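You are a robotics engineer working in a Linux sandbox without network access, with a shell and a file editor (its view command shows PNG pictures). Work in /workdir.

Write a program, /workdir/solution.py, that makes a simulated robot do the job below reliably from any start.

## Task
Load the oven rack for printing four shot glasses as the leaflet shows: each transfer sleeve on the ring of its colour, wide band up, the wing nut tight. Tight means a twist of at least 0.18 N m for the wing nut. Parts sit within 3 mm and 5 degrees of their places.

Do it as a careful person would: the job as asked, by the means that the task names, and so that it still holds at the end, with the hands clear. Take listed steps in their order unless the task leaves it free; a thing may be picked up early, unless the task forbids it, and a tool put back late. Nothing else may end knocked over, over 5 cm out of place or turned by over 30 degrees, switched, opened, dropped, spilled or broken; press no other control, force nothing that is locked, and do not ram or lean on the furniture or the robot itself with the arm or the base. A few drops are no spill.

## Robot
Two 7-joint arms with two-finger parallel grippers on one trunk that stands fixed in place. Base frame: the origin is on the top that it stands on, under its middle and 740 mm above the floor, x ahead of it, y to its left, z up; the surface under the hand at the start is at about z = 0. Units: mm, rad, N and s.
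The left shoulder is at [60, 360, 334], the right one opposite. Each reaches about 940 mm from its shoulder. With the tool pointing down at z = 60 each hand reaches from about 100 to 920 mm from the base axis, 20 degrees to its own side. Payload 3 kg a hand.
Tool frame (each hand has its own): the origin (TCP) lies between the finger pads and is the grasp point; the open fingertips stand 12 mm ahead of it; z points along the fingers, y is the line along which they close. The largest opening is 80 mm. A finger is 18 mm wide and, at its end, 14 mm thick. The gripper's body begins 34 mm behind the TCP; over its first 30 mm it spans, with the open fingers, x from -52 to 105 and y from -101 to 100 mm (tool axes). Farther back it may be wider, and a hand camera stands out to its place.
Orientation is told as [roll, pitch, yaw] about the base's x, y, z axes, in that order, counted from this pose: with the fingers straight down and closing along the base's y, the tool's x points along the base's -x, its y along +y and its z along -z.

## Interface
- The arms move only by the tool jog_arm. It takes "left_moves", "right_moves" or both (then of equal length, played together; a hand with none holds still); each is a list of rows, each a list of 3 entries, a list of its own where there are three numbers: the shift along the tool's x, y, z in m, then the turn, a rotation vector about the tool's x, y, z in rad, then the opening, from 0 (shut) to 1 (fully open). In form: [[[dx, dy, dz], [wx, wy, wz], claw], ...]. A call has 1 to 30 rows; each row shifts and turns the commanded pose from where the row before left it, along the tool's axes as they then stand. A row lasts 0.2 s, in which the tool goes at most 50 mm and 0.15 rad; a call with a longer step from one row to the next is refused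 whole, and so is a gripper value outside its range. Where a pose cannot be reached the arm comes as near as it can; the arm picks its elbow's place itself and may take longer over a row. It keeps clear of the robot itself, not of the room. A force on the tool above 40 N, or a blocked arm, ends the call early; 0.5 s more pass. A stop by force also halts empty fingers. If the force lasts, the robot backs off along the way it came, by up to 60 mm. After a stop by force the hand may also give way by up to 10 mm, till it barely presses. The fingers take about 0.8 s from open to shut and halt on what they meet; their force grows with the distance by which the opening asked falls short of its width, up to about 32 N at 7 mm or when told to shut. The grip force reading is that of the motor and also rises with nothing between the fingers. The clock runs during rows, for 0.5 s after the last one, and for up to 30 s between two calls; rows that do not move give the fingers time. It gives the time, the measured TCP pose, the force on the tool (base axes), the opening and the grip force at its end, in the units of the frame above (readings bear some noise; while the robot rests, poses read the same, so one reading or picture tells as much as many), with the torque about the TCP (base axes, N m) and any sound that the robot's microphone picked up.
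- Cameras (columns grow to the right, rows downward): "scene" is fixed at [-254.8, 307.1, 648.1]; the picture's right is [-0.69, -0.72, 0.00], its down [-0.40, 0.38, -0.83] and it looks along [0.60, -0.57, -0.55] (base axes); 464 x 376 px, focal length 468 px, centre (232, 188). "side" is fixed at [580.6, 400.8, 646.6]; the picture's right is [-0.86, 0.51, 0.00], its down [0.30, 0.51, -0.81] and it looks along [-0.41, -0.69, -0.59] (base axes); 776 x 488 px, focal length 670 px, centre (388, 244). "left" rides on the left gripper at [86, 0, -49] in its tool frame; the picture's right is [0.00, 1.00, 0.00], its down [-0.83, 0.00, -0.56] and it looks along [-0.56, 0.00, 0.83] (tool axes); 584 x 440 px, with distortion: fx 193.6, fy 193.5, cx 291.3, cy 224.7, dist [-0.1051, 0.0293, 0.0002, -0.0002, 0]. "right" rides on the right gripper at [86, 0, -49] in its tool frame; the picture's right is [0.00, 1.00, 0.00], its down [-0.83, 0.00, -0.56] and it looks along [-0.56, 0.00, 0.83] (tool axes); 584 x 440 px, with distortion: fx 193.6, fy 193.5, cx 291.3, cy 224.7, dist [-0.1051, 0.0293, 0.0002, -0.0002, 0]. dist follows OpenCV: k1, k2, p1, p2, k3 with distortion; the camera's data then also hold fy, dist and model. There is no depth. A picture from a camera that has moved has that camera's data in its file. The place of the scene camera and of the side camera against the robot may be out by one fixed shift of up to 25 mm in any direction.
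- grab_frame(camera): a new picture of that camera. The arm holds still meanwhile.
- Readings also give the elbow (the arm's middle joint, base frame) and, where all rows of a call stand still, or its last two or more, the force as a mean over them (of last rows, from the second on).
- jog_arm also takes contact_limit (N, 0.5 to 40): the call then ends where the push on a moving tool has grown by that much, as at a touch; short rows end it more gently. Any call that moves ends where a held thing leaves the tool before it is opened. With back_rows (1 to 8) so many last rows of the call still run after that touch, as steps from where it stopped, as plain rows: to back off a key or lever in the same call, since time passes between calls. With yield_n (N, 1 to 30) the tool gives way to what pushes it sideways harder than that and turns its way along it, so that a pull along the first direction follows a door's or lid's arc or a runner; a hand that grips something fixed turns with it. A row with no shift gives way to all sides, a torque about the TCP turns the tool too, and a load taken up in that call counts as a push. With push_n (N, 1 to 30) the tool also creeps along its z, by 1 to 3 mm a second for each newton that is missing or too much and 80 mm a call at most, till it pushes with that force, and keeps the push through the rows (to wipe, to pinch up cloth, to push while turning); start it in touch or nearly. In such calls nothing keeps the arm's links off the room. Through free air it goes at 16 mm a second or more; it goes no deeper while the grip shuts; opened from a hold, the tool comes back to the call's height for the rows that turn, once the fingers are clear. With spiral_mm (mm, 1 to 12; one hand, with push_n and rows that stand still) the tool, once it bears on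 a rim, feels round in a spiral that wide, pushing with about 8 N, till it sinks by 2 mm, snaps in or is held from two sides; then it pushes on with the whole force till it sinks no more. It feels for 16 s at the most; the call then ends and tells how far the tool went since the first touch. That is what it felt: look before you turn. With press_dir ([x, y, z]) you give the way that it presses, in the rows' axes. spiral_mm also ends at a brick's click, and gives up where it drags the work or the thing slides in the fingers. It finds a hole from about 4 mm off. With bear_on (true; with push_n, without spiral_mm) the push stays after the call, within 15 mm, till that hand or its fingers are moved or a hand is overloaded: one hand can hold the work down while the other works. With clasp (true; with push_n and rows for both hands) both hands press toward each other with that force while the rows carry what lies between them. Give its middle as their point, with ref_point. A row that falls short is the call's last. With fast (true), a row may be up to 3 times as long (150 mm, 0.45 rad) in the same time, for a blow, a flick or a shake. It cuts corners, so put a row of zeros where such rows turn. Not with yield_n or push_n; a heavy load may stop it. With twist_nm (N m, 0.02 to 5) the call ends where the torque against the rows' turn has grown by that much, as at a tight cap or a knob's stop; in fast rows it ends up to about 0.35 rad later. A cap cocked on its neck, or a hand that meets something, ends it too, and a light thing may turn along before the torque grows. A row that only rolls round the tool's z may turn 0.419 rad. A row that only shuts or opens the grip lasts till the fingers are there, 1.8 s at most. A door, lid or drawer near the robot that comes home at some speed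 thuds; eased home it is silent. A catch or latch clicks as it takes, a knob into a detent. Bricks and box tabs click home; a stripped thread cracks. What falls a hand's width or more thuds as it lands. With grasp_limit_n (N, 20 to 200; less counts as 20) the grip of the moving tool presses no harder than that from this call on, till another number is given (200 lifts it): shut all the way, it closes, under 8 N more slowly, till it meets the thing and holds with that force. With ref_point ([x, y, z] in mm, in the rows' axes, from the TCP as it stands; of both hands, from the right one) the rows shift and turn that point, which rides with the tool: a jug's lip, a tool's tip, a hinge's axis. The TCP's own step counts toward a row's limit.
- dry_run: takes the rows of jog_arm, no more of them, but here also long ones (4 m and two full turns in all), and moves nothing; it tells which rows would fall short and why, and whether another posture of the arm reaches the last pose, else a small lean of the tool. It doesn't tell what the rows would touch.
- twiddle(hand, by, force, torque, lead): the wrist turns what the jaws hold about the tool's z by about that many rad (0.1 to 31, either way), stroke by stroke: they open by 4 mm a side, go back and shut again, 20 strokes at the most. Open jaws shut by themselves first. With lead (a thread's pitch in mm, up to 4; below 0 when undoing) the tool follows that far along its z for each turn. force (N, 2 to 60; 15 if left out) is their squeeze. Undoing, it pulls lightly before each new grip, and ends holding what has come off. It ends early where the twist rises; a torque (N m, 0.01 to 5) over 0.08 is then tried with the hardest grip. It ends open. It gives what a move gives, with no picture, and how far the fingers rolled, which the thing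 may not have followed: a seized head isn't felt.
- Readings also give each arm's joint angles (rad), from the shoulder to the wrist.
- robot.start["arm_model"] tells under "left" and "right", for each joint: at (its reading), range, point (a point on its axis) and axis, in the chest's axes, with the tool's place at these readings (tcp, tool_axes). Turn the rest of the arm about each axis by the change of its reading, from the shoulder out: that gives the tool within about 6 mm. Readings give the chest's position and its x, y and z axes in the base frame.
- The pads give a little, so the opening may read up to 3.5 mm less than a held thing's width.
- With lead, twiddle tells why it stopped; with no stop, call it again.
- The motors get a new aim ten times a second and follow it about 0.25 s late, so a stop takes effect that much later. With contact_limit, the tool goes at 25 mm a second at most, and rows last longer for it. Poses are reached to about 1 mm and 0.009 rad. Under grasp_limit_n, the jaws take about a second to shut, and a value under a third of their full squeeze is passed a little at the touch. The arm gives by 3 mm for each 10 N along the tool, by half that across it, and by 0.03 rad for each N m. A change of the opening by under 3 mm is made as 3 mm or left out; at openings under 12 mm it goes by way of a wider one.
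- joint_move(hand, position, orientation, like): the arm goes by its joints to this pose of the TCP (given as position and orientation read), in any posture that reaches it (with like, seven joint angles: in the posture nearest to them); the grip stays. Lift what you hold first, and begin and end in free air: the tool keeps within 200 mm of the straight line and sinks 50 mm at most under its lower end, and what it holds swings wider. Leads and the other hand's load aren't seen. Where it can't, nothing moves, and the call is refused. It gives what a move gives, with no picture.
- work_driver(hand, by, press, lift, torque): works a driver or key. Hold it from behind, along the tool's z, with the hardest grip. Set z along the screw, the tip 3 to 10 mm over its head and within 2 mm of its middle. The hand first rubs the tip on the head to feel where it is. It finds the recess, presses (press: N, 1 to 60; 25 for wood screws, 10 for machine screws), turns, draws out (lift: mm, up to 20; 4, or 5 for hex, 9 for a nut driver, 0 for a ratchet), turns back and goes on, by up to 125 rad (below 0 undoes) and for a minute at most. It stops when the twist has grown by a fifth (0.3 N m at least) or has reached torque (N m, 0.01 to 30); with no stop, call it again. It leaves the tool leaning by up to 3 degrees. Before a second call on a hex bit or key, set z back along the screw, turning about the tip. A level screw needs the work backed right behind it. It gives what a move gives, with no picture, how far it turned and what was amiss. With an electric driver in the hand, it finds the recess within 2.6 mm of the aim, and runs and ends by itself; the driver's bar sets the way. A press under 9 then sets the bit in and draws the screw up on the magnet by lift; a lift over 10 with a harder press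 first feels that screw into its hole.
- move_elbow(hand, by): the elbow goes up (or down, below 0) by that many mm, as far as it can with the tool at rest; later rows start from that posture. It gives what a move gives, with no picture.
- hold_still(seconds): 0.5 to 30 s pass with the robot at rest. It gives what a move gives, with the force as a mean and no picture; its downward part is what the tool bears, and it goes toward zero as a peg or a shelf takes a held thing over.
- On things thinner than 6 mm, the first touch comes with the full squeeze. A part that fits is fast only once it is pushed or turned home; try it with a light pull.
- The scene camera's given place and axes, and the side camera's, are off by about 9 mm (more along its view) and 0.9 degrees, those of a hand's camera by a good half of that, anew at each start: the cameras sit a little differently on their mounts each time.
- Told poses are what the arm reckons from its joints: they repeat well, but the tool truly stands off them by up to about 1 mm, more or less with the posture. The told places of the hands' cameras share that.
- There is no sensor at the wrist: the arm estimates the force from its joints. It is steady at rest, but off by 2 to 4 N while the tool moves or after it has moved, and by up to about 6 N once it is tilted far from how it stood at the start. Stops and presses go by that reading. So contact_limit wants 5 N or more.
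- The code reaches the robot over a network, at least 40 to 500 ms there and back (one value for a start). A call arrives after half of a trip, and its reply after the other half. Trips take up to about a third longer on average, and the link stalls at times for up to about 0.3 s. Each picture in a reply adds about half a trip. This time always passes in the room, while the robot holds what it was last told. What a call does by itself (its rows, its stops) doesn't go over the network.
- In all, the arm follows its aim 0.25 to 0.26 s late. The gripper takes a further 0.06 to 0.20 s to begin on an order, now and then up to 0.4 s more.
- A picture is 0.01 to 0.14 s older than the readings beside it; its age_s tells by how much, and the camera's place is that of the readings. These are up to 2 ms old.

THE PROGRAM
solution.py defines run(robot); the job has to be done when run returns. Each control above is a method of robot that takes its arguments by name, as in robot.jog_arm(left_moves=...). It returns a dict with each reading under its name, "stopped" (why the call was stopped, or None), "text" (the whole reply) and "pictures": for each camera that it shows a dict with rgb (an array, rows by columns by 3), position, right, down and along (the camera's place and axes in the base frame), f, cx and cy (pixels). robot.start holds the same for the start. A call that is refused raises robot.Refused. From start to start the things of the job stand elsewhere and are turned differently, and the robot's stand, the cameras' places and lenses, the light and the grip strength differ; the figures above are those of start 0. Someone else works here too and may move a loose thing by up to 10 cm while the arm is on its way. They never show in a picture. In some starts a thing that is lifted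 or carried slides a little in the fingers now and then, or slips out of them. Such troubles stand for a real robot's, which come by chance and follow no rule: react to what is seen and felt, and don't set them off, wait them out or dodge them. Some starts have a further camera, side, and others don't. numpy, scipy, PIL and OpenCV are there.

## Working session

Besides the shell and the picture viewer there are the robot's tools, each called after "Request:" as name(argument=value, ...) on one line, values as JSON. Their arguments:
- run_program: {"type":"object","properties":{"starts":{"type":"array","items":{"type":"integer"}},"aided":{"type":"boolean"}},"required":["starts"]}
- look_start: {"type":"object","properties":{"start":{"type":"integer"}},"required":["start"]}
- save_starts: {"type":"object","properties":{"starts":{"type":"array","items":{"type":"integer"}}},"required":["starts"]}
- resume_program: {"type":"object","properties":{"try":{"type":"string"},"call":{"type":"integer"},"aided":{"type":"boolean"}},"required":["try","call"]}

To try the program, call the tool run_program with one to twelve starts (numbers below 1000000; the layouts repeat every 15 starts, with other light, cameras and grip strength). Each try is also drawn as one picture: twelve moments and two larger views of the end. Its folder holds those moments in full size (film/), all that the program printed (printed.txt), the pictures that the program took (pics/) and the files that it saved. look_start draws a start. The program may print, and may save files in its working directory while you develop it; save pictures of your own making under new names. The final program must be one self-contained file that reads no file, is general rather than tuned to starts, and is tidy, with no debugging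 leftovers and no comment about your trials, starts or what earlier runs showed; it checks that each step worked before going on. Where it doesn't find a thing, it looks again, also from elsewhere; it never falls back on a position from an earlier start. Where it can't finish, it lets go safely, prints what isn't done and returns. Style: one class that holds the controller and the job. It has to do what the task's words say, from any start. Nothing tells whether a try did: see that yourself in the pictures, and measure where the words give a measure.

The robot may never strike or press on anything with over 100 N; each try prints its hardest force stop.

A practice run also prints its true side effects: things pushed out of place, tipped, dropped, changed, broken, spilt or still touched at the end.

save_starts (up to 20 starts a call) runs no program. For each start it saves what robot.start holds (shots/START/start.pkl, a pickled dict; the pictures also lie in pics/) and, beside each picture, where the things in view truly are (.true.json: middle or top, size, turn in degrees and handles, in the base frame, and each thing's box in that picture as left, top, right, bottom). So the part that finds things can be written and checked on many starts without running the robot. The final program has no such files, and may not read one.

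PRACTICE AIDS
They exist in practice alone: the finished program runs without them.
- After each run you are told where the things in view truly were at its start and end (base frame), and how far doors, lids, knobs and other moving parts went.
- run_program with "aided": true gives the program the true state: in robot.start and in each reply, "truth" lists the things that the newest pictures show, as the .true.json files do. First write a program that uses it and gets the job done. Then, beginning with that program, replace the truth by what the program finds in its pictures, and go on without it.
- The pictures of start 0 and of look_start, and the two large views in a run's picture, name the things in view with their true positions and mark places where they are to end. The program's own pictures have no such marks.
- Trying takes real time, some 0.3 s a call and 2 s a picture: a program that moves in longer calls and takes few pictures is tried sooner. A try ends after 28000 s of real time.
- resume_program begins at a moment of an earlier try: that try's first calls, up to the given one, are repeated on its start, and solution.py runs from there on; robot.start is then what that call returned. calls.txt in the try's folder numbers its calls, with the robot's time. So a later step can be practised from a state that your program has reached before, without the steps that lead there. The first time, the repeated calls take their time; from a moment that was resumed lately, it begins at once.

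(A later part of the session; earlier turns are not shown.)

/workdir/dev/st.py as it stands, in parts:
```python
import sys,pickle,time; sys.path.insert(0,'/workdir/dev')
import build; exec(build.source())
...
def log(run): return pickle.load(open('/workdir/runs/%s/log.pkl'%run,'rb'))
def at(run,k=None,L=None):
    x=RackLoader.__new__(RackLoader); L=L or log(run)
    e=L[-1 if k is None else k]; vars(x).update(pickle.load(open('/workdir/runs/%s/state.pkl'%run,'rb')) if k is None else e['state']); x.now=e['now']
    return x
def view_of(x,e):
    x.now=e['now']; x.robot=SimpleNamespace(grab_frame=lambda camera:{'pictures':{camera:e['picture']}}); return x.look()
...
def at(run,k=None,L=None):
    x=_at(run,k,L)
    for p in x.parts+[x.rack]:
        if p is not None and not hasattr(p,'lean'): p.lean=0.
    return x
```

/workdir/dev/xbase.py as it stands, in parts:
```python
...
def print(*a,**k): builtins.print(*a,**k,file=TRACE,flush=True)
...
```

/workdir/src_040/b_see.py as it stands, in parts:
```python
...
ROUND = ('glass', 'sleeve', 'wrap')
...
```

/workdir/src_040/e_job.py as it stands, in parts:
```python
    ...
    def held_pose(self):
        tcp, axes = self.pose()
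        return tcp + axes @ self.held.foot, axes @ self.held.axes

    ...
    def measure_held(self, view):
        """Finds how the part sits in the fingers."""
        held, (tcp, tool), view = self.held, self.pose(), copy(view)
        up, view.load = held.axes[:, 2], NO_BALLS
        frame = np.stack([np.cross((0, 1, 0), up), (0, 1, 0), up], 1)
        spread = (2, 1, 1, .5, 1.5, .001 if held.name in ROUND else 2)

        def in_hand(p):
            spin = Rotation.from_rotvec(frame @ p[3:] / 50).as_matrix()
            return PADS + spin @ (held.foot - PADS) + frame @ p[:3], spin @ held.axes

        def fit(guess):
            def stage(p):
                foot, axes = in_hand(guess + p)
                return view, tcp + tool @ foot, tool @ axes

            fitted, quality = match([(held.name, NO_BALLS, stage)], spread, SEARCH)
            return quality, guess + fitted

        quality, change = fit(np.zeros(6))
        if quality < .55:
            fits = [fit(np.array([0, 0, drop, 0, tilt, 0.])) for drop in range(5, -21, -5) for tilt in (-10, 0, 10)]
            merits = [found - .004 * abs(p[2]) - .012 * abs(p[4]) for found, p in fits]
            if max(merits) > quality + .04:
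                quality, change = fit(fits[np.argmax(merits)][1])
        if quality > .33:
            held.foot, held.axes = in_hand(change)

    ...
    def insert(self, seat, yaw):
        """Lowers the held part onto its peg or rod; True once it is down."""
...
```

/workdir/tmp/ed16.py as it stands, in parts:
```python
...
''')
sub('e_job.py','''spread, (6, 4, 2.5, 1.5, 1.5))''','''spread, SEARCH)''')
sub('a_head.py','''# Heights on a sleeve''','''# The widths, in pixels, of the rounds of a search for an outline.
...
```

```bash
cd /workdir && cp -r src src_042 && cat > tmp/t65.py <<'EOF'
import sys,glob; sys.path.insert(0,'/workdir/dev')
from st import *
run=sys.argv[1]; L=log(run)
for k,e in enumerate(L):
    x=at(run,k,L)
    if x.held and x.held.name not in ROUND:
        f0,a0=x.held_pose()
        v=view_of(x,e); t=time.time(); x.measure_held(v)
        f,a=x.held_pose()
        print(k,e['n'],x.held.name,e['stack'][-2:],'before yaw %.1f -> %.1f  dfoot %s tilt %.1f  %.1fs'%(np.degrees(np.arctan2(a0[1,0],a0[0,0])),np.degrees(np.arctan2(a[1,0],a[0,0])),f-f0,np.degrees(np.arccos(min(1,a[2,2]))),time.time()-t))
EOF
python tmp/t65.py 042_start126
python - <<'EOF'
import sys; sys.path.insert(0,'/workdir/dev'); from sub import sub
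sub('e_job.py','''            fits = [fit(np.array([0, 0, drop, 0, tilt, 0.])) for drop in range(5, -21, -5) for tilt in (-10, 0, 10)]
            merits = [found - .004 * abs(p[2]) - .012 * abs(p[4]) for found, p in fits]
''','''            guesses = product(range(5, -21, -5), (-10, 0, 10), (0,) if held.name in ROUND else (-6.5, 0, 6.5))
            fits = [fit(np.array([0, 0, drop, 0., tilt, spin])) for drop, tilt, spin in guesses]
            merits = [found - .004 * (abs(p[2]) + abs(p[5])) - .012 * abs(p[4]) for found, p in fits]
''')
EOF
echo; python tmp/t65.py 042_start126
```

```text
105 361 cross ['transfer', 'fetch'] before yaw 38.5 -> 38.5  dfoot [0. 0. 0.] tilt 0.3  0.3s
106 365 cross ['insert', 'aim'] before yaw 140.1 -> 140.1  dfoot [0. 0. 0.] tilt 0.3  0.3s
107 367 cross ['insert', 'aim'] before yaw 140.1 -> 140.1  dfoot [0. 0. 0.] tilt 0.3  0.3s
108 369 cross ['insert', 'aim'] before yaw 139.5 -> 139.5  dfoot [0. 0. 0.] tilt 0.5  0.3s
109 371 cross ['insert', 'aim'] before yaw 140.0 -> 140.0  dfoot [0. 0. 0.] tilt 0.3  0.3s
113 389 cross ['transfer', 'fetch'] before yaw 146.1 -> 146.1  dfoot [0. 0. 0.] tilt 0.1  0.3s
114 391 cross ['insert', 'aim'] before yaw 139.7 -> 139.7  dfoot [0. 0. 0.] tilt 0.2  0.3s
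115 393 cross ['insert', 'aim'] before yaw 140.4 -> 140.4  dfoot [0. 0. 0.] tilt 0.3  0.3s
116 395 cross ['insert', 'aim'] before yaw 139.8 -> 139.8  dfoot [0. 0. 0.] tilt 0.2  0.3s
117 397 cross ['insert', 'aim'] before yaw 139.8 -> 139.8  dfoot [0. 0. 0.] tilt 0.5  0.3s
121 414 cross ['transfer', 'fetch'] before yaw 146.0 -> 146.0  dfoot [0. 0. 0.] tilt 0.1  0.3s
122 416 cross ['insert', 'aim'] before yaw 140.1 -> 140.1  dfoot [0. 0. 0.] tilt 0.0  0.3s
123 418 cross ['insert', 'aim'] before yaw 140.1 -> 140.1  dfoot [0. 0. 0.] tilt 0.1  0.3s
127 435 cross ['transfer', 'fetch'] before yaw 145.6 -> 145.6  dfoot [0. 0. 0.] tilt 0.4  0.3s
128 437 cross ['insert', 'aim'] before yaw 140.0 -> 140.0  dfoot [0. 0. 0.] tilt 0.2  0.3s
129 439 cross ['insert', 'aim'] before yaw 140.1 -> 140.1  dfoot [0. 0. 0.] tilt 0.3  0.3s
130 441 cross ['insert', 'aim'] before yaw 139.7 -> 139.7  dfoot [0. 0. 0.] tilt 0.1  0.3s
131 443 cross ['insert', 'aim'] before yaw 139.8 -> 139.8  dfoot [0. 0. 0.] tilt 0.0  0.3s
135 461 cross ['transfer', 'fetch'] before yaw 145.7 -> 146.2  dfoot [-0.41  0.58 -0.11] tilt 1.3  0.0s
136 463 cross ['insert', 'aim'] before yaw 140.5 -> 140.6  dfoot [ 0.17 -0.34 -0.13] tilt 1.1  0.0s
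137 465 cross ['insert', 'aim'] before yaw 140.0 -> 140.0  dfoot [-0.59  0.18 -0.38] tilt 0.6  0.0s
141 482 cross ['transfer', 'fetch'] before yaw 145.0 -> 145.6  dfoot [-0.03  0.39 -0.57] tilt 1.4  0.0s
142 484 cross ['insert', 'aim'] before yaw 140.5 -> 140.6  dfoot [ 0.11  0.02 -0.53] tilt 1.3  0.0s
143 486 cross ['insert', 'aim'] before yaw 140.2 -> 140.1  dfoot [ 0.18 -0.19  0.37] tilt 0.9  0.0s
147 503 cross ['transfer', 'fetch'] before yaw 143.9 -> 143.9  dfoot [0. 0. 0.] tilt 0.1  0.4s
148 505 cross ['insert', 'aim'] before yaw 140.0 -> 140.0  dfoot [0. 0. 0.] tilt 0.1  0.4s
149 507 cross ['insert', 'aim'] before yaw 140.0 -> 140.0  dfoot [0. 0. 0.] tilt 0.1  0.4s
153 524 cross ['transfer', 'fetch'] before yaw 145.9 -> 146.3  dfoot [-0.77  0.01 -0.21] tilt 1.5  0.0s
154 526 cross ['insert', 'aim'] before yaw 140.3 -> 140.5  dfoot [0.59 0.47 0.25] tilt 1.5  0.0s
155 528 cross ['insert', 'aim'] before yaw 140.2 -> 140.2  dfoot [-0.1  -0.06  0.8 ] tilt 0.7  0.0s
156 530 cross ['insert', 'aim'] before yaw 139.7 -> 139.6  dfoot [-0.22  0.1  -0.58] tilt 0.2  0.0s
160 547 cross ['transfer', 'fetch'] before yaw 144.8 -> 145.3  dfoot [-0.37  0.48 -0.36] tilt 1.2  0.0s
161 549 cross ['insert', 'aim'] before yaw 140.6 -> 140.8  dfoot [ 0.47  0.03 -0.25] tilt 1.2  0.0s
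162 551 cross ['insert', 'aim'] before yaw 139.7 -> 139.8  dfoot [-0.32 -0.43 -0.2 ] tilt 0.9  0.0s
163 553 cross ['insert', 'aim'] before yaw 139.9 -> 139.8  dfoot [0.28 0.1  0.49] tilt 0.2  0.0s
164 555 cross ['insert', 'aim'] before yaw 139.8 -> 139.7  dfoot [-0.01  0.04 -0.3 ] tilt 0.5  0.0s
168 573 cross ['transfer', 'fetch'] before yaw 143.6 -> 144.0  dfoot [ 0.75 -0.   -0.37] tilt 1.2  0.0s
169 575 cross ['insert', 'aim'] before yaw 140.4 -> 140.5  dfoot [-0.1   0.16 -0.45] tilt 1.2  0.0s
170 577 cross ['insert', 'aim'] before yaw 140.0 -> 140.0  dfoot [-0.14 -0.19  0.11] tilt 0.5  0.0s
171 579 cross ['insert', 'aim'] before yaw 139.9 -> 140.0  dfoot [ 0.64  0.21 -0.07] tilt 0.1  0.0s
172 581 cross ['insert', 'aim'] before yaw 140.0 -> 140.0  dfoot [-0.29 -0.5  -0.05] tilt 0.2  0.0s
176 599 cross ['transfer', 'fetch'] before yaw 144.1 -> 144.1  dfoot [0. 0. 0.] tilt 0.3  0.3s
177 601 cross ['insert', 'aim'] before yaw 139.9 -> 139.9  dfoot [0. 0. 0.] tilt 0.1  0.4s
178 603 cross ['insert', 'aim'] before yaw 140.0 -> 140.0  dfoot [0. 0. 0.] tilt 0.3  0.3s
182 620 cross ['transfer', 'fetch'] before yaw 146.9 -> 147.4  dfoot [-0.3   0.57 -0.25] tilt 1.6  0.0s
183 622 cross ['insert', 'aim'] before yaw 140.5 -> 140.6  dfoot [ 0.05 -0.28 -0.28] tilt 1.5  0.0s
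184 624 cross ['insert', 'aim'] before yaw 140.1 -> 140.2  dfoot [-0.04 -0.05  0.29] tilt 0.9  0.0s
188 641 cross ['transfer', 'fetch'] before yaw 143.6 -> 143.6  dfoot [0. 0. 0.] tilt 0.4  0.3s
189 643 cross ['insert', 'aim'] before yaw 140.1 -> 140.1  dfoot [0. 0. 0.] tilt 0.2  0.3s
190 645 cross ['insert', 'aim'] before yaw 139.6 -> 139.6  dfoot [0. 0. 0.] tilt 0.3  0.4s
191 647 cross ['insert', 'aim'] before yaw 140.1 -> 140.1  dfoot [0. 0. 0.] tilt 0.3  0.4s
195 664 cross ['transfer', 'fetch'] before yaw 146.6 -> 147.3  dfoot [-0.32  0.29 -0.35] tilt 1.3  0.0s
196 666 cross ['insert', 'aim'] before yaw 140.5 -> 140.6  dfoot [ 0.45 -0.48  0.11] tilt 1.1  0.0s
197 668 cross ['insert', 'aim'] before yaw 140.1 -> 140.2  dfoot [-0.35  0.46  0.06] tilt 0.8  0.0s
198 670 cross ['insert', 'aim'] before yaw 140.2 -> 140.1  dfoot [ 0.62 -0.27 -0.52] tilt 0.7  0.0s
199 672 cross ['insert', 'aim'] before yaw 139.6 -> 139.7  dfoot [-0.52 -0.03  0.63] tilt 0.6  0.0s
203 689 cross ['transfer', 'fetch'] before yaw 143.9 -> 144.8  dfoot [ 0.18  0.41 -0.29] tilt 1.3  0.0s
204 691 cross ['insert', 'aim'] before yaw 140.8 -> 140.9  dfoot [-0.31 -0.02 -0.33] tilt 1.1  0.0s
205 693 cross ['insert', 'aim'] before yaw 139.9 -> 140.0  dfoot [ 0.11 -0.24  0.25] tilt 0.7  0.0s
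209 710 cross ['transfer', 'fetch'] before yaw 143.6 -> 143.6  dfoot [0. 0. 0.] tilt 0.5  0.4s
210 712 cross ['insert', 'aim'] before yaw 139.7 -> 139.7  dfoot [0. 0. 0.] tilt 0.1  0.4s
211 714 cross ['insert', 'aim'] before yaw 140.3 -> 140.3  dfoot [0. 0. 0.] tilt 0.4  0.4s
212 716 cross ['insert', 'aim'] before yaw 139.9 -> 139.9  dfoot [0. 0. 0.] tilt 0.2  0.4s
213 718 cross ['insert', 'aim'] before yaw 139.9 -> 139.9  dfoot [0. 0. 0.] tilt 0.2  0.4s
217 736 cross ['transfer', 'fetch'] before yaw 146.0 -> 146.0  dfoot [0. 0. 0.] tilt 0.0  0.4s
218 738 cross ['insert', 'aim'] before yaw 140.1 -> 140.1  dfoot [0. 0. 0.] tilt 0.1  0.4s
219 740 cross ['insert', 'aim'] before yaw 139.7 -> 139.7  dfoot [0. 0. 0.] tilt 0.1  0.4s
220 742 cross ['insert', 'aim'] before yaw 139.7 -> 139.7  dfoot [0. 0. 0.] tilt 0.1  0.4s
224 759 cross ['transfer', 'fetch'] before yaw 146.4 -> 146.9  dfoot [-0.54  0.34 -0.01] tilt 1.0  0.0s
225 761 cross ['insert', 'aim'] before yaw 140.4 -> 140.5  dfoot [ 0.46 -0.14 -0.29] tilt 1.2  0.0s
226 763 cross ['insert', 'aim'] before yaw 140.2 -> 140.2  dfoot [-0.82  0.14 -0.03] tilt 0.8  0.0s
227 765 cross ['insert', 'aim'] before yaw 139.8 -> 139.7  dfoot [ 0.71 -0.32 -0.19] tilt 0.5  0.0s
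231 782 cross ['transfer', 'fetch'] before yaw 143.9 -> 144.4  dfoot [-0.12  0.63 -0.32] tilt 1.1  0.0s
232 784 cross ['insert', 'aim'] before yaw 140.3 -> 140.5  dfoot [ 0.35 -0.22  0.29] tilt 1.1  0.0s
233 786 cross ['insert', 'aim'] before yaw 140.2 -> 140.1  dfoot [-0.23 -0.01  0.18] tilt 0.7  0.0s
234 788 cross ['insert', 'aim'] before yaw 140.2 -> 140.2  dfoot [-0.38 -0.16 -0.32] tilt 0.3  0.0s
235 790 cross ['insert', 'aim'] before yaw 139.7 -> 139.6  dfoot [ 0.47  0.07 -0.  ] tilt 0.3  0.0s
239 808 cross ['transfer', 'fetch'] before yaw 144.8 -> 144.8  dfoot [0. 0. 0.] tilt 0.2  0.4s
240 810 cross ['insert', 'aim'] before yaw 139.9 -> 139.9  dfoot [0. 0. 0.] tilt 0.1  0.4s
241 812 cross ['insert', 'aim'] before yaw 139.9 -> 139.9  dfoot [0. 0. 0.] tilt 0.1  0.4s
242 814 cross ['insert', 'aim'] before yaw 140.3 -> 140.3  dfoot [0. 0. 0.] tilt 0.3  0.4s

105 361 cross ['transfer', 'fetch'] before yaw 38.5 -> 45.2  dfoot [-0.41  0.22  0.06] tilt 0.3  1.1s
106 365 cross ['insert', 'aim'] before yaw 140.1 -> 146.8  dfoot [0.81 0.08 0.65] tilt 1.2  1.1s
107 367 cross ['insert', 'aim'] before yaw 140.1 -> 146.8  dfoot [ 0.24 -0.29  1.18] tilt 1.6  1.1s
108 369 cross ['insert', 'aim'] before yaw 139.5 -> 146.4  dfoot [0.53 0.21 0.6 ] tilt 2.2  1.2s
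109 371 cross ['insert', 'aim'] before yaw 140.0 -> 146.9  dfoot [0.34 0.16 0.97] tilt 1.4  1.2s
113 389 cross ['transfer', 'fetch'] before yaw 146.1 -> 152.4  dfoot [-0.11  1.02 -0.41] tilt 1.0  1.1s
114 391 cross ['insert', 'aim'] before yaw 139.7 -> 146.0  dfoot [-0.71  1.03  0.23] tilt 0.7  1.1s
115 393 cross ['insert', 'aim'] before yaw 140.4 -> 146.6  dfoot [-0.63 -0.14  0.69] tilt 1.3  1.2s
116 395 cross ['insert', 'aim'] before yaw 139.8 -> 146.1  dfoot [-0.65  0.58  0.26] tilt 1.2  1.1s
117 397 cross ['insert', 'aim'] before yaw 139.8 -> 146.1  dfoot [-0.79  0.78  0.03] tilt 0.8  1.1s
121 414 cross ['transfer', 'fetch'] before yaw 146.0 -> 152.4  dfoot [-0.05  0.26 -0.81] tilt 1.1  1.2s
122 416 cross ['insert', 'aim'] before yaw 140.1 -> 146.4  dfoot [ 0.12  0.29 -0.74] tilt 1.0  1.2s
123 418 cross ['insert', 'aim'] before yaw 140.1 -> 146.5  dfoot [-0.11 -0.19 -0.43] tilt 1.0  1.2s
127 435 cross ['transfer', 'fetch'] before yaw 145.6 -> 151.6  dfoot [-0.5   0.56 -0.09] tilt 1.3  1.2s
128 437 cross ['insert', 'aim'] before yaw 140.0 -> 146.1  dfoot [-0.43  0.85  0.36] tilt 1.0  1.2s
129 439 cross ['insert', 'aim'] before yaw 140.1 -> 146.1  dfoot [-0.    0.38  0.41] tilt 1.0  1.1s
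130 441 cross ['insert', 'aim'] before yaw 139.7 -> 145.8  dfoot [-0.76  0.19  0.49] tilt 1.1  1.1s
131 443 cross ['insert', 'aim'] before yaw 139.8 -> 145.8  dfoot [-0.72  0.3   0.38] tilt 1.0  1.2s
135 461 cross ['transfer', 'fetch'] before yaw 145.7 -> 146.2  dfoot [-0.41  0.58 -0.11] tilt 1.3  0.0s
136 463 cross ['insert', 'aim'] before yaw 140.5 -> 140.6  dfoot [ 0.17 -0.34 -0.13] tilt 1.1  0.0s
137 465 cross ['insert', 'aim'] before yaw 140.0 -> 140.0  dfoot [-0.59  0.18 -0.38] tilt 0.6  0.0s
141 482 cross ['transfer', 'fetch'] before yaw 145.0 -> 145.6  dfoot [-0.03  0.39 -0.57] tilt 1.4  0.0s
142 484 cross ['insert', 'aim'] before yaw 140.5 -> 140.6  dfoot [ 0.11  0.02 -0.53] tilt 1.3  0.0s
143 486 cross ['insert', 'aim'] before yaw 140.2 -> 140.1  dfoot [ 0.18 -0.19  0.37] tilt 0.9  0.0s
147 503 cross ['transfer', 'fetch'] before yaw 143.9 -> 150.3  dfoot [-0.23  0.45 -0.85] tilt 0.9  1.1s
148 505 cross ['insert', 'aim'] before yaw 140.0 -> 146.6  dfoot [ 0.13  0.36 -0.99] tilt 0.9  1.1s
149 507 cross ['insert', 'aim'] before yaw 140.0 -> 146.6  dfoot [ 0.28  0.22 -0.38] tilt 1.3  1.2s
153 524 cross ['transfer', 'fetch'] before yaw 145.9 -> 146.3  dfoot [-0.77  0.01 -0.21] tilt 1.5  0.0s
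154 526 cross ['insert', 'aim'] before yaw 140.3 -> 140.5  dfoot [0.59 0.47 0.25] tilt 1.5  0.0s
155 528 cross ['insert', 'aim'] before yaw 140.2 -> 140.2  dfoot [-0.1  -0.06  0.8 ] tilt 0.7  0.0s
156 530 cross ['insert', 'aim'] before yaw 139.7 -> 139.6  dfoot [-0.22  0.1  -0.58] tilt 0.2  0.0s
160 547 cross ['transfer', 'fetch'] before yaw 144.8 -> 145.3  dfoot [-0.37  0.48 -0.36] tilt 1.2  0.0s
161 549 cross ['insert', 'aim'] before yaw 140.6 -> 140.8  dfoot [ 0.47  0.03 -0.25] tilt 1.2  0.0s
162 551 cross ['insert', 'aim'] before yaw 139.7 -> 139.8  dfoot [-0.32 -0.43 -0.2 ] tilt 0.9  0.0s
163 553 cross ['insert', 'aim'] before yaw 139.9 -> 139.8  dfoot [0.28 0.1  0.49] tilt 0.2  0.0s
164 555 cross ['insert', 'aim'] before yaw 139.8 -> 139.7  dfoot [-0.01  0.04 -0.3 ] tilt 0.5  0.0s
168 573 cross ['transfer', 'fetch'] before yaw 143.6 -> 144.0  dfoot [ 0.75 -0.   -0.37] tilt 1.2  0.0s
169 575 cross ['insert', 'aim'] before yaw 140.4 -> 140.5  dfoot [-0.1   0.16 -0.45] tilt 1.2  0.0s
170 577 cross ['insert', 'aim'] before yaw 140.0 -> 140.0  dfoot [-0.14 -0.19  0.11] tilt 0.5  0.0s
171 579 cross ['insert', 'aim'] before yaw 139.9 -> 140.0  dfoot [ 0.64  0.21 -0.07] tilt 0.1  0.0s
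172 581 cross ['insert', 'aim'] before yaw 140.0 -> 140.0  dfoot [-0.29 -0.5  -0.05] tilt 0.2  0.0s
176 599 cross ['transfer', 'fetch'] before yaw 144.1 -> 150.9  dfoot [-0.17  0.29 -0.4 ] tilt 0.8  1.1s
177 601 cross ['insert', 'aim'] before yaw 139.9 -> 146.8  dfoot [-0.41  0.3  -0.37] tilt 1.2  1.1s
178 603 cross ['insert', 'aim'] before yaw 140.0 -> 146.8  dfoot [-0.48  0.41  0.6 ] tilt 1.0  1.1s
182 620 cross ['transfer', 'fetch'] before yaw 146.9 -> 147.4  dfoot [-0.3   0.57 -0.25] tilt 1.6  0.0s
183 622 cross ['insert', 'aim'] before yaw 140.5 -> 140.6  dfoot [ 0.05 -0.28 -0.28] tilt 1.5  0.0s
184 624 cross ['insert', 'aim'] before yaw 140.1 -> 140.2  dfoot [-0.04 -0.05  0.29] tilt 0.9  0.0s
188 641 cross ['transfer', 'fetch'] before yaw 143.6 -> 150.0  dfoot [ 0.12  0.31 -0.27] tilt 1.6  1.2s
189 643 cross ['insert', 'aim'] before yaw 140.1 -> 146.4  dfoot [-0.25  0.47 -0.35] tilt 1.2  1.1s
190 645 cross ['insert', 'aim'] before yaw 139.6 -> 146.0  dfoot [-0.18  0.15 -0.12] tilt 1.9  1.1s
191 647 cross ['insert', 'aim'] before yaw 140.1 -> 146.6  dfoot [-0.29  0.19 -0.08] tilt 1.8  1.0s
195 664 cross ['transfer', 'fetch'] before yaw 146.6 -> 147.3  dfoot [-0.32  0.29 -0.35] tilt 1.3  0.0s
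196 666 cross ['insert', 'aim'] before yaw 140.5 -> 140.6  dfoot [ 0.45 -0.48  0.11] tilt 1.1  0.0s
197 668 cross ['insert', 'aim'] before yaw 140.1 -> 140.2  dfoot [-0.35  0.46  0.06] tilt 0.8  0.0s
198 670 cross ['insert', 'aim'] before yaw 140.2 -> 140.1  dfoot [ 0.62 -0.27 -0.52] tilt 0.7  0.0s
199 672 cross ['insert', 'aim'] before yaw 139.6 -> 139.7  dfoot [-0.52 -0.03  0.63] tilt 0.6  0.0s
203 689 cross ['transfer', 'fetch'] before yaw 143.9 -> 144.8  dfoot [ 0.18  0.41 -0.29] tilt 1.3  0.0s
204 691 cross ['insert', 'aim'] before yaw 140.8 -> 140.9  dfoot [-0.31 -0.02 -0.33] tilt 1.1  0.0s
205 693 cross ['insert', 'aim'] before yaw 139.9 -> 140.0  dfoot [ 0.11 -0.24  0.25] tilt 0.7  0.0s
209 710 cross ['transfer', 'fetch'] before yaw 143.6 -> 150.2  dfoot [-0.57  0.23 -0.53] tilt 1.1  1.1s
210 712 cross ['insert', 'aim'] before yaw 139.7 -> 146.5  dfoot [-0.48  0.37 -0.48] tilt 1.0  1.1s
211 714 cross ['insert', 'aim'] before yaw 140.3 -> 147.0  dfoot [-0.72  0.6   0.32] tilt 0.7  1.2s
212 716 cross ['insert', 'aim'] before yaw 139.9 -> 146.6  dfoot [-0.26  0.55 -0.44] tilt 1.5  1.1s
213 718 cross ['insert', 'aim'] before yaw 139.9 -> 146.5  dfoot [-0.68  0.18 -0.42] tilt 1.2  1.1s
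217 736 cross ['transfer', 'fetch'] before yaw 146.0 -> 152.5  dfoot [-0.1   0.45  0.  ] tilt 0.7  1.1s
218 738 cross ['insert', 'aim'] before yaw 140.1 -> 146.7  dfoot [-0.16  0.56  0.53] tilt 0.4  1.1s
219 740 cross ['insert', 'aim'] before yaw 139.7 -> 146.3  dfoot [ 0.03 -0.2   0.52] tilt 0.7  1.1s
220 742 cross ['insert', 'aim'] before yaw 139.7 -> 146.3  dfoot [-0.32  0.12 -0.1 ] tilt 0.8  1.1s
224 759 cross ['transfer', 'fetch'] before yaw 146.4 -> 146.9  dfoot [-0.54  0.34 -0.01] tilt 1.0  0.0s
225 761 cross ['insert', 'aim'] before yaw 140.4 -> 140.5  dfoot [ 0.46 -0.14 -0.29] tilt 1.2  0.0s
226 763 cross ['insert', 'aim'] before yaw 140.2 -> 140.2  dfoot [-0.82  0.14 -0.03] tilt 0.8  0.0s
227 765 cross ['insert', 'aim'] before yaw 139.8 -> 139.7  dfoot [ 0.71 -0.32 -0.19] tilt 0.5  0.0s
231 782 cross ['transfer', 'fetch'] before yaw 143.9 -> 144.4  dfoot [-0.12  0.63 -0.32] tilt 1.1  0.0s
232 784 cross ['insert', 'aim'] before yaw 140.3 -> 140.5  dfoot [ 0.35 -0.22  0.29] tilt 1.1  0.0s
233 786 cross ['insert', 'aim'] before yaw 140.2 -> 140.1  dfoot [-0.23 -0.01  0.18] tilt 0.7  0.0s
234 788 cross ['insert', 'aim'] before yaw 140.2 -> 140.2  dfoot [-0.38 -0.16 -0.32] tilt 0.3  0.0s
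235 790 cross ['insert', 'aim'] before yaw 139.7 -> 139.6  dfoot [ 0.47  0.07 -0.  ] tilt 0.3  0.0s
239 808 cross ['transfer', 'fetch'] before yaw 144.8 -> 151.1  dfoot [0.7  0.64 0.27] tilt 1.2  1.0s
240 810 cross ['insert', 'aim'] before yaw 139.9 -> 146.1  dfoot [ 0.28  0.23 -0.04] tilt 1.1  1.0s
241 812 cross ['insert', 'aim'] before yaw 139.9 -> 146.2  dfoot [ 0.69 -0.04  0.08] tilt 1.3  1.0s
242 814 cross ['insert', 'aim'] before yaw 140.3 -> 146.5  dfoot [0.71 0.23 0.4 ] tilt 1.3  1.0s
```

```bash
cd /workdir && awk '/#44[0-9] /,/#49[3] /' runs/042_start126/trace.txt | cut -c1-210 | grep -v "< sight\|< measure_held\|plan_transfer" | head -110
```

```text
      #440 jog_a r t723 [280.6, -398.1, 145.5] [0, 34, -25] F [-2.4, 0.1, -2.8] Tz -0.02 w 24.4 36.2   
      #441 pic [130]
      < refit <rack [ 277.86 -397.23   -0.03] y5 q0.73> [view] [6 4 2.50 1.50] = <rack [ 277.56 -397.27    0.13] y5 q0.72>
     < aim rod = [ 277.56 -397.27   88.13]
      #442 jog_a r t725 [280.6, -398.2, 145.6] [0, 34, -25] F [-2.6, -0.4, -3.2] Tz 0.02 w 24.4 35.7   
      #443 pic [131]
      < refit <rack [ 277.56 -397.27    0.13] y5 q0.72> [view] [6 4 2.50 1.50] = <rack [ 277.53 -397.27    0.13] y5 q0.73>
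     < aim rod = [ 277.53 -397.27   88.13]
      #444 jog_a r t728 [279.6, -398.7, 145.1] [0, 34, -25] F [-1.9, 0.0, -3.3] Tz 0.05 w 24.4 36.0   
      #445 jog_a r t730 [280.3, -398.6, 133.6] [0, 34, -25] F [-1.7, 0.2, -2.0] Tz 0.11 w 24.4 36.7 {'contact_limit': 6}  
      #446 jog_a r t732 [280.2, -398.5, 107.8] [0, 34, -25] F [0.2, 0.9, -0.2] Tz 0.14 w 24.4 36.3 {'contact_limit': 6} STOP stopped in row 2 (right hand): the force on the tool changed by as much as was asked;
    < insert  = True (11s)
      #447 jog_a r t733 [280.1, -398.5, 107.8] [0, 34, -25] F [-0.2, 1.1, 0.2] Tz 0.16 w 40.3 0.0   
      #448 jog_a r t735 [280.2, -398.8, 146.2] [0, 34, -25] F [-0.5, 0.8, 0.6] Tz 0.24 w 40.3 0.1   
      #449 jog_a r t736 [316.5, -415.4, 167.7] [0, 34, -25] F [-1.1, -0.3, -0.3] Tz 0.15 w 40.3 0.0   
      #450 pic [132]
    < refit <cross [ 277.68 -397.31   88.04] y95> [view] = <cross [ 277.1  -396.88   88.04] y96 q0.29>
    < refit <cross [ 277.68 -397.31   88.04] y99> [view] = <cross [ 277.19 -396.76   88.04] y100 q0.30>
    < refit <cross [ 277.68 -397.31   88.04] y102> [view] = <cross [ 277.09 -396.86   88.04] y103 q0.33>
    < refit <cross [ 277.68 -397.31   88.04] y106> [view] = <cross [ 277.15 -396.86   88.04] y106 q0.34>
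    < refit <cross [ 277.68 -397.31   88.04] y110> [view] = <cross [ 277.1  -396.79   88.04] y110 q0.30>
    < refit <cross [ 277.68 -397.31   88.04] y114> [view] = <cross [ 276.99 -397.02   88.04] y115 q0.32>
    < refit <cross [ 277.68 -397.31   88.04] y117> [view] = <cross [ 277.19 -396.79   88.04] y118 q0.33>
    < refit <cross [ 277.68 -397.31   88.04] y121> [view] = <cross [ 277.12 -396.83   88.04] y121 q0.30>
    < refit <cross [ 277.68 -397.31   88.04] y125> [view] = <cross [ 277.13 -396.78   88.04] y126 q0.36>
    < refit <cross [ 277.68 -397.31   88.04] y129> [view] = <cross [ 277.15 -396.87   88.04] y128 q0.35>
    < refit <cross [ 277.68 -397.31   88.04] y132> [view] = <cross [ 277.11 -396.88   88.04] y131 q0.33>
    < refit <cross [ 277.68 -397.31   88.04] y136> [view] = <cross [ 277.1  -396.9    88.04] y136 q0.25>
    < refit <cross [ 277.68 -397.31   88.04] y140> [view] = <cross [ 277.09 -396.87   88.04] y145 q0.56>
    < refit <cross [ 277.68 -397.31   88.04] y144> [view] = <cross [ 277.1  -396.86   88.04] y146 q0.82>
    < refit <cross [ 277.68 -397.31   88.04] y147> [view] = <cross [ 277.09 -396.86   88.04] y146 q0.82>
    < refit <cross [ 277.68 -397.31   88.04] y151> [view] = <cross [ 277.16 -396.85   88.04] y149 q0.36>
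    < refit <cross [ 277.68 -397.31   88.04] y155> [view] = <cross [ 277.09 -396.88   88.04] y154 q0.30>
    < refit <cross [ 277.68 -397.31   88.04] y159> [view] = <cross [ 277.1  -396.8    88.04] y160 q0.31>
    < refit <cross [ 277.68 -397.31   88.04] y162> [view] = <cross [ 277.21 -396.87   88.04] y163 q0.32>
    < refit <cross [ 277.68 -397.31   88.04] y166> [view] = <cross [ 277.16 -396.82   88.04] y167 q0.30>
    < refit <cross [ 277.68 -397.31   88.04] y170> [view] = <cross [ 276.84 -397.1    88.04] y170 q0.29>
    < refit <cross [ 277.68 -397.31   88.04] y174> [view] = <cross [ 277.19 -396.84   88.04] y173 q0.31>
    < refit <cross [ 277.68 -397.31   88.04] y177> [view] = <cross [ 277.14 -396.84   88.04] y177 q0.30>
    < refit <cross [ 277.68 -397.31   88.04] y181> [view] = <cross [ 277.11 -396.82   88.04] y-179 q0.28>
   < deliver  = True (15s)
  < transfer  = True (22s)
 < load_next cross = True (23s)
  > plan_next cross
  < plan_next  = [<cross [ 277.68 -397.31   88.04] y146 q1.10 @rod> <cross [ 277.53 -397.27   88.13] y50 @rod> {sort={height=16.00 radius=13.00 hold=16.00 opening=40.00 width=25.00 entry=118.00 seat=88.00 aside
  > transfer <cross [ 277.68 -397.31   88.04] y146 q1.10 @rod> <cross [ 277.53 -397.27   88.13] y50 @rod> {sort={height=16.00 radius=13.00 hold=16.00 opening=40.00 width=25.00 entry=118.00 seat=88.00 aside=0.00
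   > fetch <cross [ 277.68 -397.31   88.04] y146 q1.10 @rod> {sort={height=16.00 radius=13.00 hold=16.00 opening=40.00 width=25.00 entry=118.00 seat=88.00 aside=0.00 squeeze=0.00 release=88.00 fold=4 soft=False
      #451 joint r t738 [317.9, -411.6, 167.8] [0, 34, -19] F [-1.6, 1.1, 0.1] Tz 0.09 w 40.3 0.0 q [-1.5, -0.7, 1.3, 2.7, 0.6, 1.4, -0.4]   
      #452 jog_a r t740 [318.1, -411.7, 167.9] [0, 34, -19] F [-1.6, 1.2, -0.1] Tz 0.09 w 40.3 0.0   
      #453 pic [133]
     < refit <cross [ 277.68 -397.31   88.04] y146 q1.10 @rod> [view] [6 4 2.50 1.50] = <cross [ 277.11 -396.82   88.04] y146 q0.80 @rod>
      #454 jog_a r t742 [279.9, -397.5, 133.6] [0, 34, -19] F [-1.3, 0.5, 1.2] Tz 0.15 w 40.3 0.1   
      #455 pic [134]
     < refit <cross [ 277.11 -396.82   88.04] y146 q1.10 @rod> [view] [6 4 2.50 1.50] = <cross [ 277.31 -396.94   88.04] y146 q0.74 @rod>
      #456 jog_a r t744 [279.4, -397.6, 130.2] [0, 34, -19] F [-1.8, 0.7, 1.2] Tz 0.09 w 40.3 0.1   
      #457 jog_a r t745 [280.2, -398.3, 108.1] [0, 34, -19] F [-0.7, -0.1, 0.9] Tz 0.25 w 40.3 0.0 {'contact_limit': 7}  
      #458 jog_a r t747 [280.2, -398.3, 108.1] [0, 34, -20] F [-0.7, -0.1, 0.8] Tz 0.24 w 24.8 35.6   
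      #459 jog_a r t749 [279.7, -397.8, 146.3] [0, 34, -19] F [-0.7, 1.2, -2.3] Tz 0.05 w 24.8 36.2   
      #460 jog_a r t750 [318.1, -411.9, 167.9] [0, 34, -19] F [-1.3, -0.7, -1.0] Tz 0.21 w 24.8 35.5   
      #461 pic [135]
   < fetch  = True (8s)
   > deliver <cross [ 277.31 -396.94   88.04] y146 q1.10 @rod> <cross [ 277.53 -397.27   88.13] y50 @rod> {yaw=5.85 pitch=0.59 ease=1.39 hover=[ 313.76 -414.21  148.  ]} 2.44
      #462 joint r t752 [316.3, -415.3, 167.8] [0, 34, -25] F [-0.7, 0.5, -1.3] Tz 0.13 w 24.8 36.1 q [-1.6, -0.7, 1.4, 2.7, 0.7, 1.4, -0.4]   
    > insert rod 2.44
      #463 pic [136]
      < refit <rack [ 277.53 -397.27    0.13] y5 q0.73> [view] [6 4 2.50 1.50] = <rack [ 277.86 -397.23    0.08] y5 q0.78>
     < aim rod = [ 277.86 -397.23   88.08]
      #464 jog_a r t754 [280.6, -398.4, 146.3] [-1, 33, -26] F [-0.1, -0.6, -1.3] Tz 0.1 w 24.8 36.1   
      #465 pic [137]
      < refit <rack [ 277.86 -397.23    0.08] y5 q0.78> [view] [6 4 2.50 1.50] = <rack [ 277.71 -397.24    0.12] y5 q0.76>
     < aim rod = [ 277.71 -397.24   88.12]
      #466 jog_a r t757 [280.4, -398.1, 135.1] [-1, 33, -27] F [-0.9, 0.4, -0.9] Tz 0.04 w 24.8 36.1 {'contact_limit': 6}  
      #467 jog_a r t759 [280.1, -398.7, 108.1] [-1, 33, -26] F [-1.7, -0.1, 0.6] Tz 0.1 w 24.4 35.8 {'contact_limit': 6} STOP stopped in row 2 (right hand): the force on the tool changed by as much as was asked
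    < insert  = True (6s)
      #468 jog_a r t760 [280.0, -398.6, 108.1] [-1, 32, -26] F [-1.8, 0.2, -0.1] Tz 0.14 w 40.3 0.1   
      #469 jog_a r t762 [280.1, -398.4, 147.0] [-1, 33, -26] F [-0.1, 0.2, -1.3] Tz 0.19 w 40.3 0.0   
      #470 jog_a r t763 [317.7, -415.6, 168.8] [-1, 33, -26] F [-0.4, 0.5, -0.2] Tz 0.05 w 40.3 0.2   
      #471 pic [138]
    < refit <cross [ 277.1  -397.4    88.13] y95> [view] = <cross [ 276.88 -397.15   88.13] y96 q0.30>
    < refit <cross [ 277.1  -397.4    88.13] y99> [view] = <cross [ 277.01 -396.99   88.13] y100 q0.28>
    < refit <cross [ 277.1  -397.4    88.13] y102> [view] = <cross [ 276.99 -396.97   88.13] y103 q0.33>
    < refit <cross [ 277.1  -397.4    88.13] y106> [view] = <cross [ 276.96 -396.97   88.13] y107 q0.33>
    < refit <cross [ 277.1  -397.4    88.13] y110> [view] = <cross [ 276.94 -397.14   88.13] y111 q0.30>
    < refit <cross [ 277.1  -397.4    88.13] y114> [view] = <cross [ 276.82 -397.22   88.13] y114 q0.31>
    < refit <cross [ 277.1  -397.4    88.13] y117> [view] = <cross [ 277.03 -396.82   88.13] y117 q0.30>
    < refit <cross [ 277.1  -397.4    88.13] y121> [view] = <cross [ 276.93 -397.03   88.13] y122 q0.32>
    < refit <cross [ 277.1  -397.4    88.13] y125> [view] = <cross [ 276.94 -396.91   88.13] y125 q0.34>
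    < refit <cross [ 277.1  -397.4    88.13] y129> [view] = <cross [ 276.98 -396.97   88.13] y129 q0.34>
    < refit <cross [ 277.1  -397.4    88.13] y132> [view] = <cross [ 276.93 -396.95   88.13] y131 q0.33>
    < refit <cross [ 277.1  -397.4    88.13] y136> [view] = <cross [ 276.91 -397.06   88.13] y135 q0.27>
    < refit <cross [ 277.1  -397.4    88.13] y140> [view] = <cross [ 277.   -396.9    88.13] y142 q0.33>
    < refit <cross [ 277.1  -397.4    88.13] y144> [view] = <cross [ 276.93 -396.99   88.13] y145 q0.82>
    < refit <cross [ 277.1  -397.4    88.13] y147> [view] = <cross [ 276.93 -396.99   88.13] y145 q0.82>
    < refit <cross [ 277.1  -397.4    88.13] y151> [view] = <cross [ 276.96 -396.97   88.13] y149 q0.34>
    < refit <cross [ 277.1  -397.4    88.13] y155> [view] = <cross [ 276.97 -396.95   88.13] y154 q0.31>
    < refit <cross [ 277.1  -397.4    88.13] y159> [view] = <cross [ 276.97 -396.94   88.13] y160 q0.30>
    < refit <cross [ 277.1  -397.4    88.13] y162> [view] = <cross [ 277.01 -397.1    88.13] y162 q0.33>
    < refit <cross [ 277.1  -397.4    88.13] y166> [view] = <cross [ 277.   -397.16   88.13] y167 q0.27>
    < refit <cross [ 277.1  -397.4    88.13] y170> [view] = <cross [ 276.83 -397.08   88.13] y170 q0.31>
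    < refit <cross [ 277.1  -397.4    88.13] y174> [view] = <cross [ 277.05 -397.06   88.13] y173 q0.30>
    < refit <cross [ 277.1  -397.4    88.13] y177> [view] = <cross [ 276.97 -397.02   88.13] y177 q0.29>
    < refit <cross [ 277.1  -397.4    88.13] y181> [view] = <cross [ 276.96 -396.99   88.13] y-180 q0.28>
   < deliver  = True (9s)
  < transfer  = True (17s)
 < load_next cross = True (17s)
  > plan_next cross
  < plan_next  = [<cross [ 277.1  -397.4    88.13] y145 q1.10 @rod> <cross [ 277.71 -397.24   88.12] y50 @rod> {sort={height=16.00 radius=13.00 hold=16.00 opening=40.00 width=25.00 entry=118.00 seat=88.00 aside
  > transfer <cross [ 277.1  -397.4    88.13] y145 q1.10 @rod> <cross [ 277.71 -397.24   88.12] y50 @rod> {sort={height=16.00 radius=13.00 hold=16.00 opening=40.00 width=25.00 entry=118.00 seat=88.00 aside=0.00
   > fetch <cross [ 277.1  -397.4    88.13] y145 q1.10 @rod> {sort={height=16.00 radius=13.00 hold=16.00 opening=40.00 width=25.00 entry=118.00 seat=88.00 aside=0.00 squeeze=0.00 release=88.00 fold=4 soft=False
      #472 joint r t766 [317.8, -412.4, 167.9] [0, 34, -20] F [-1.8, 0.4, 0.3] Tz 0.22 w 40.3 0.1 q [-1.5, -0.7, 1.3, 2.7, 0.6, 1.4, -0.4]   
```

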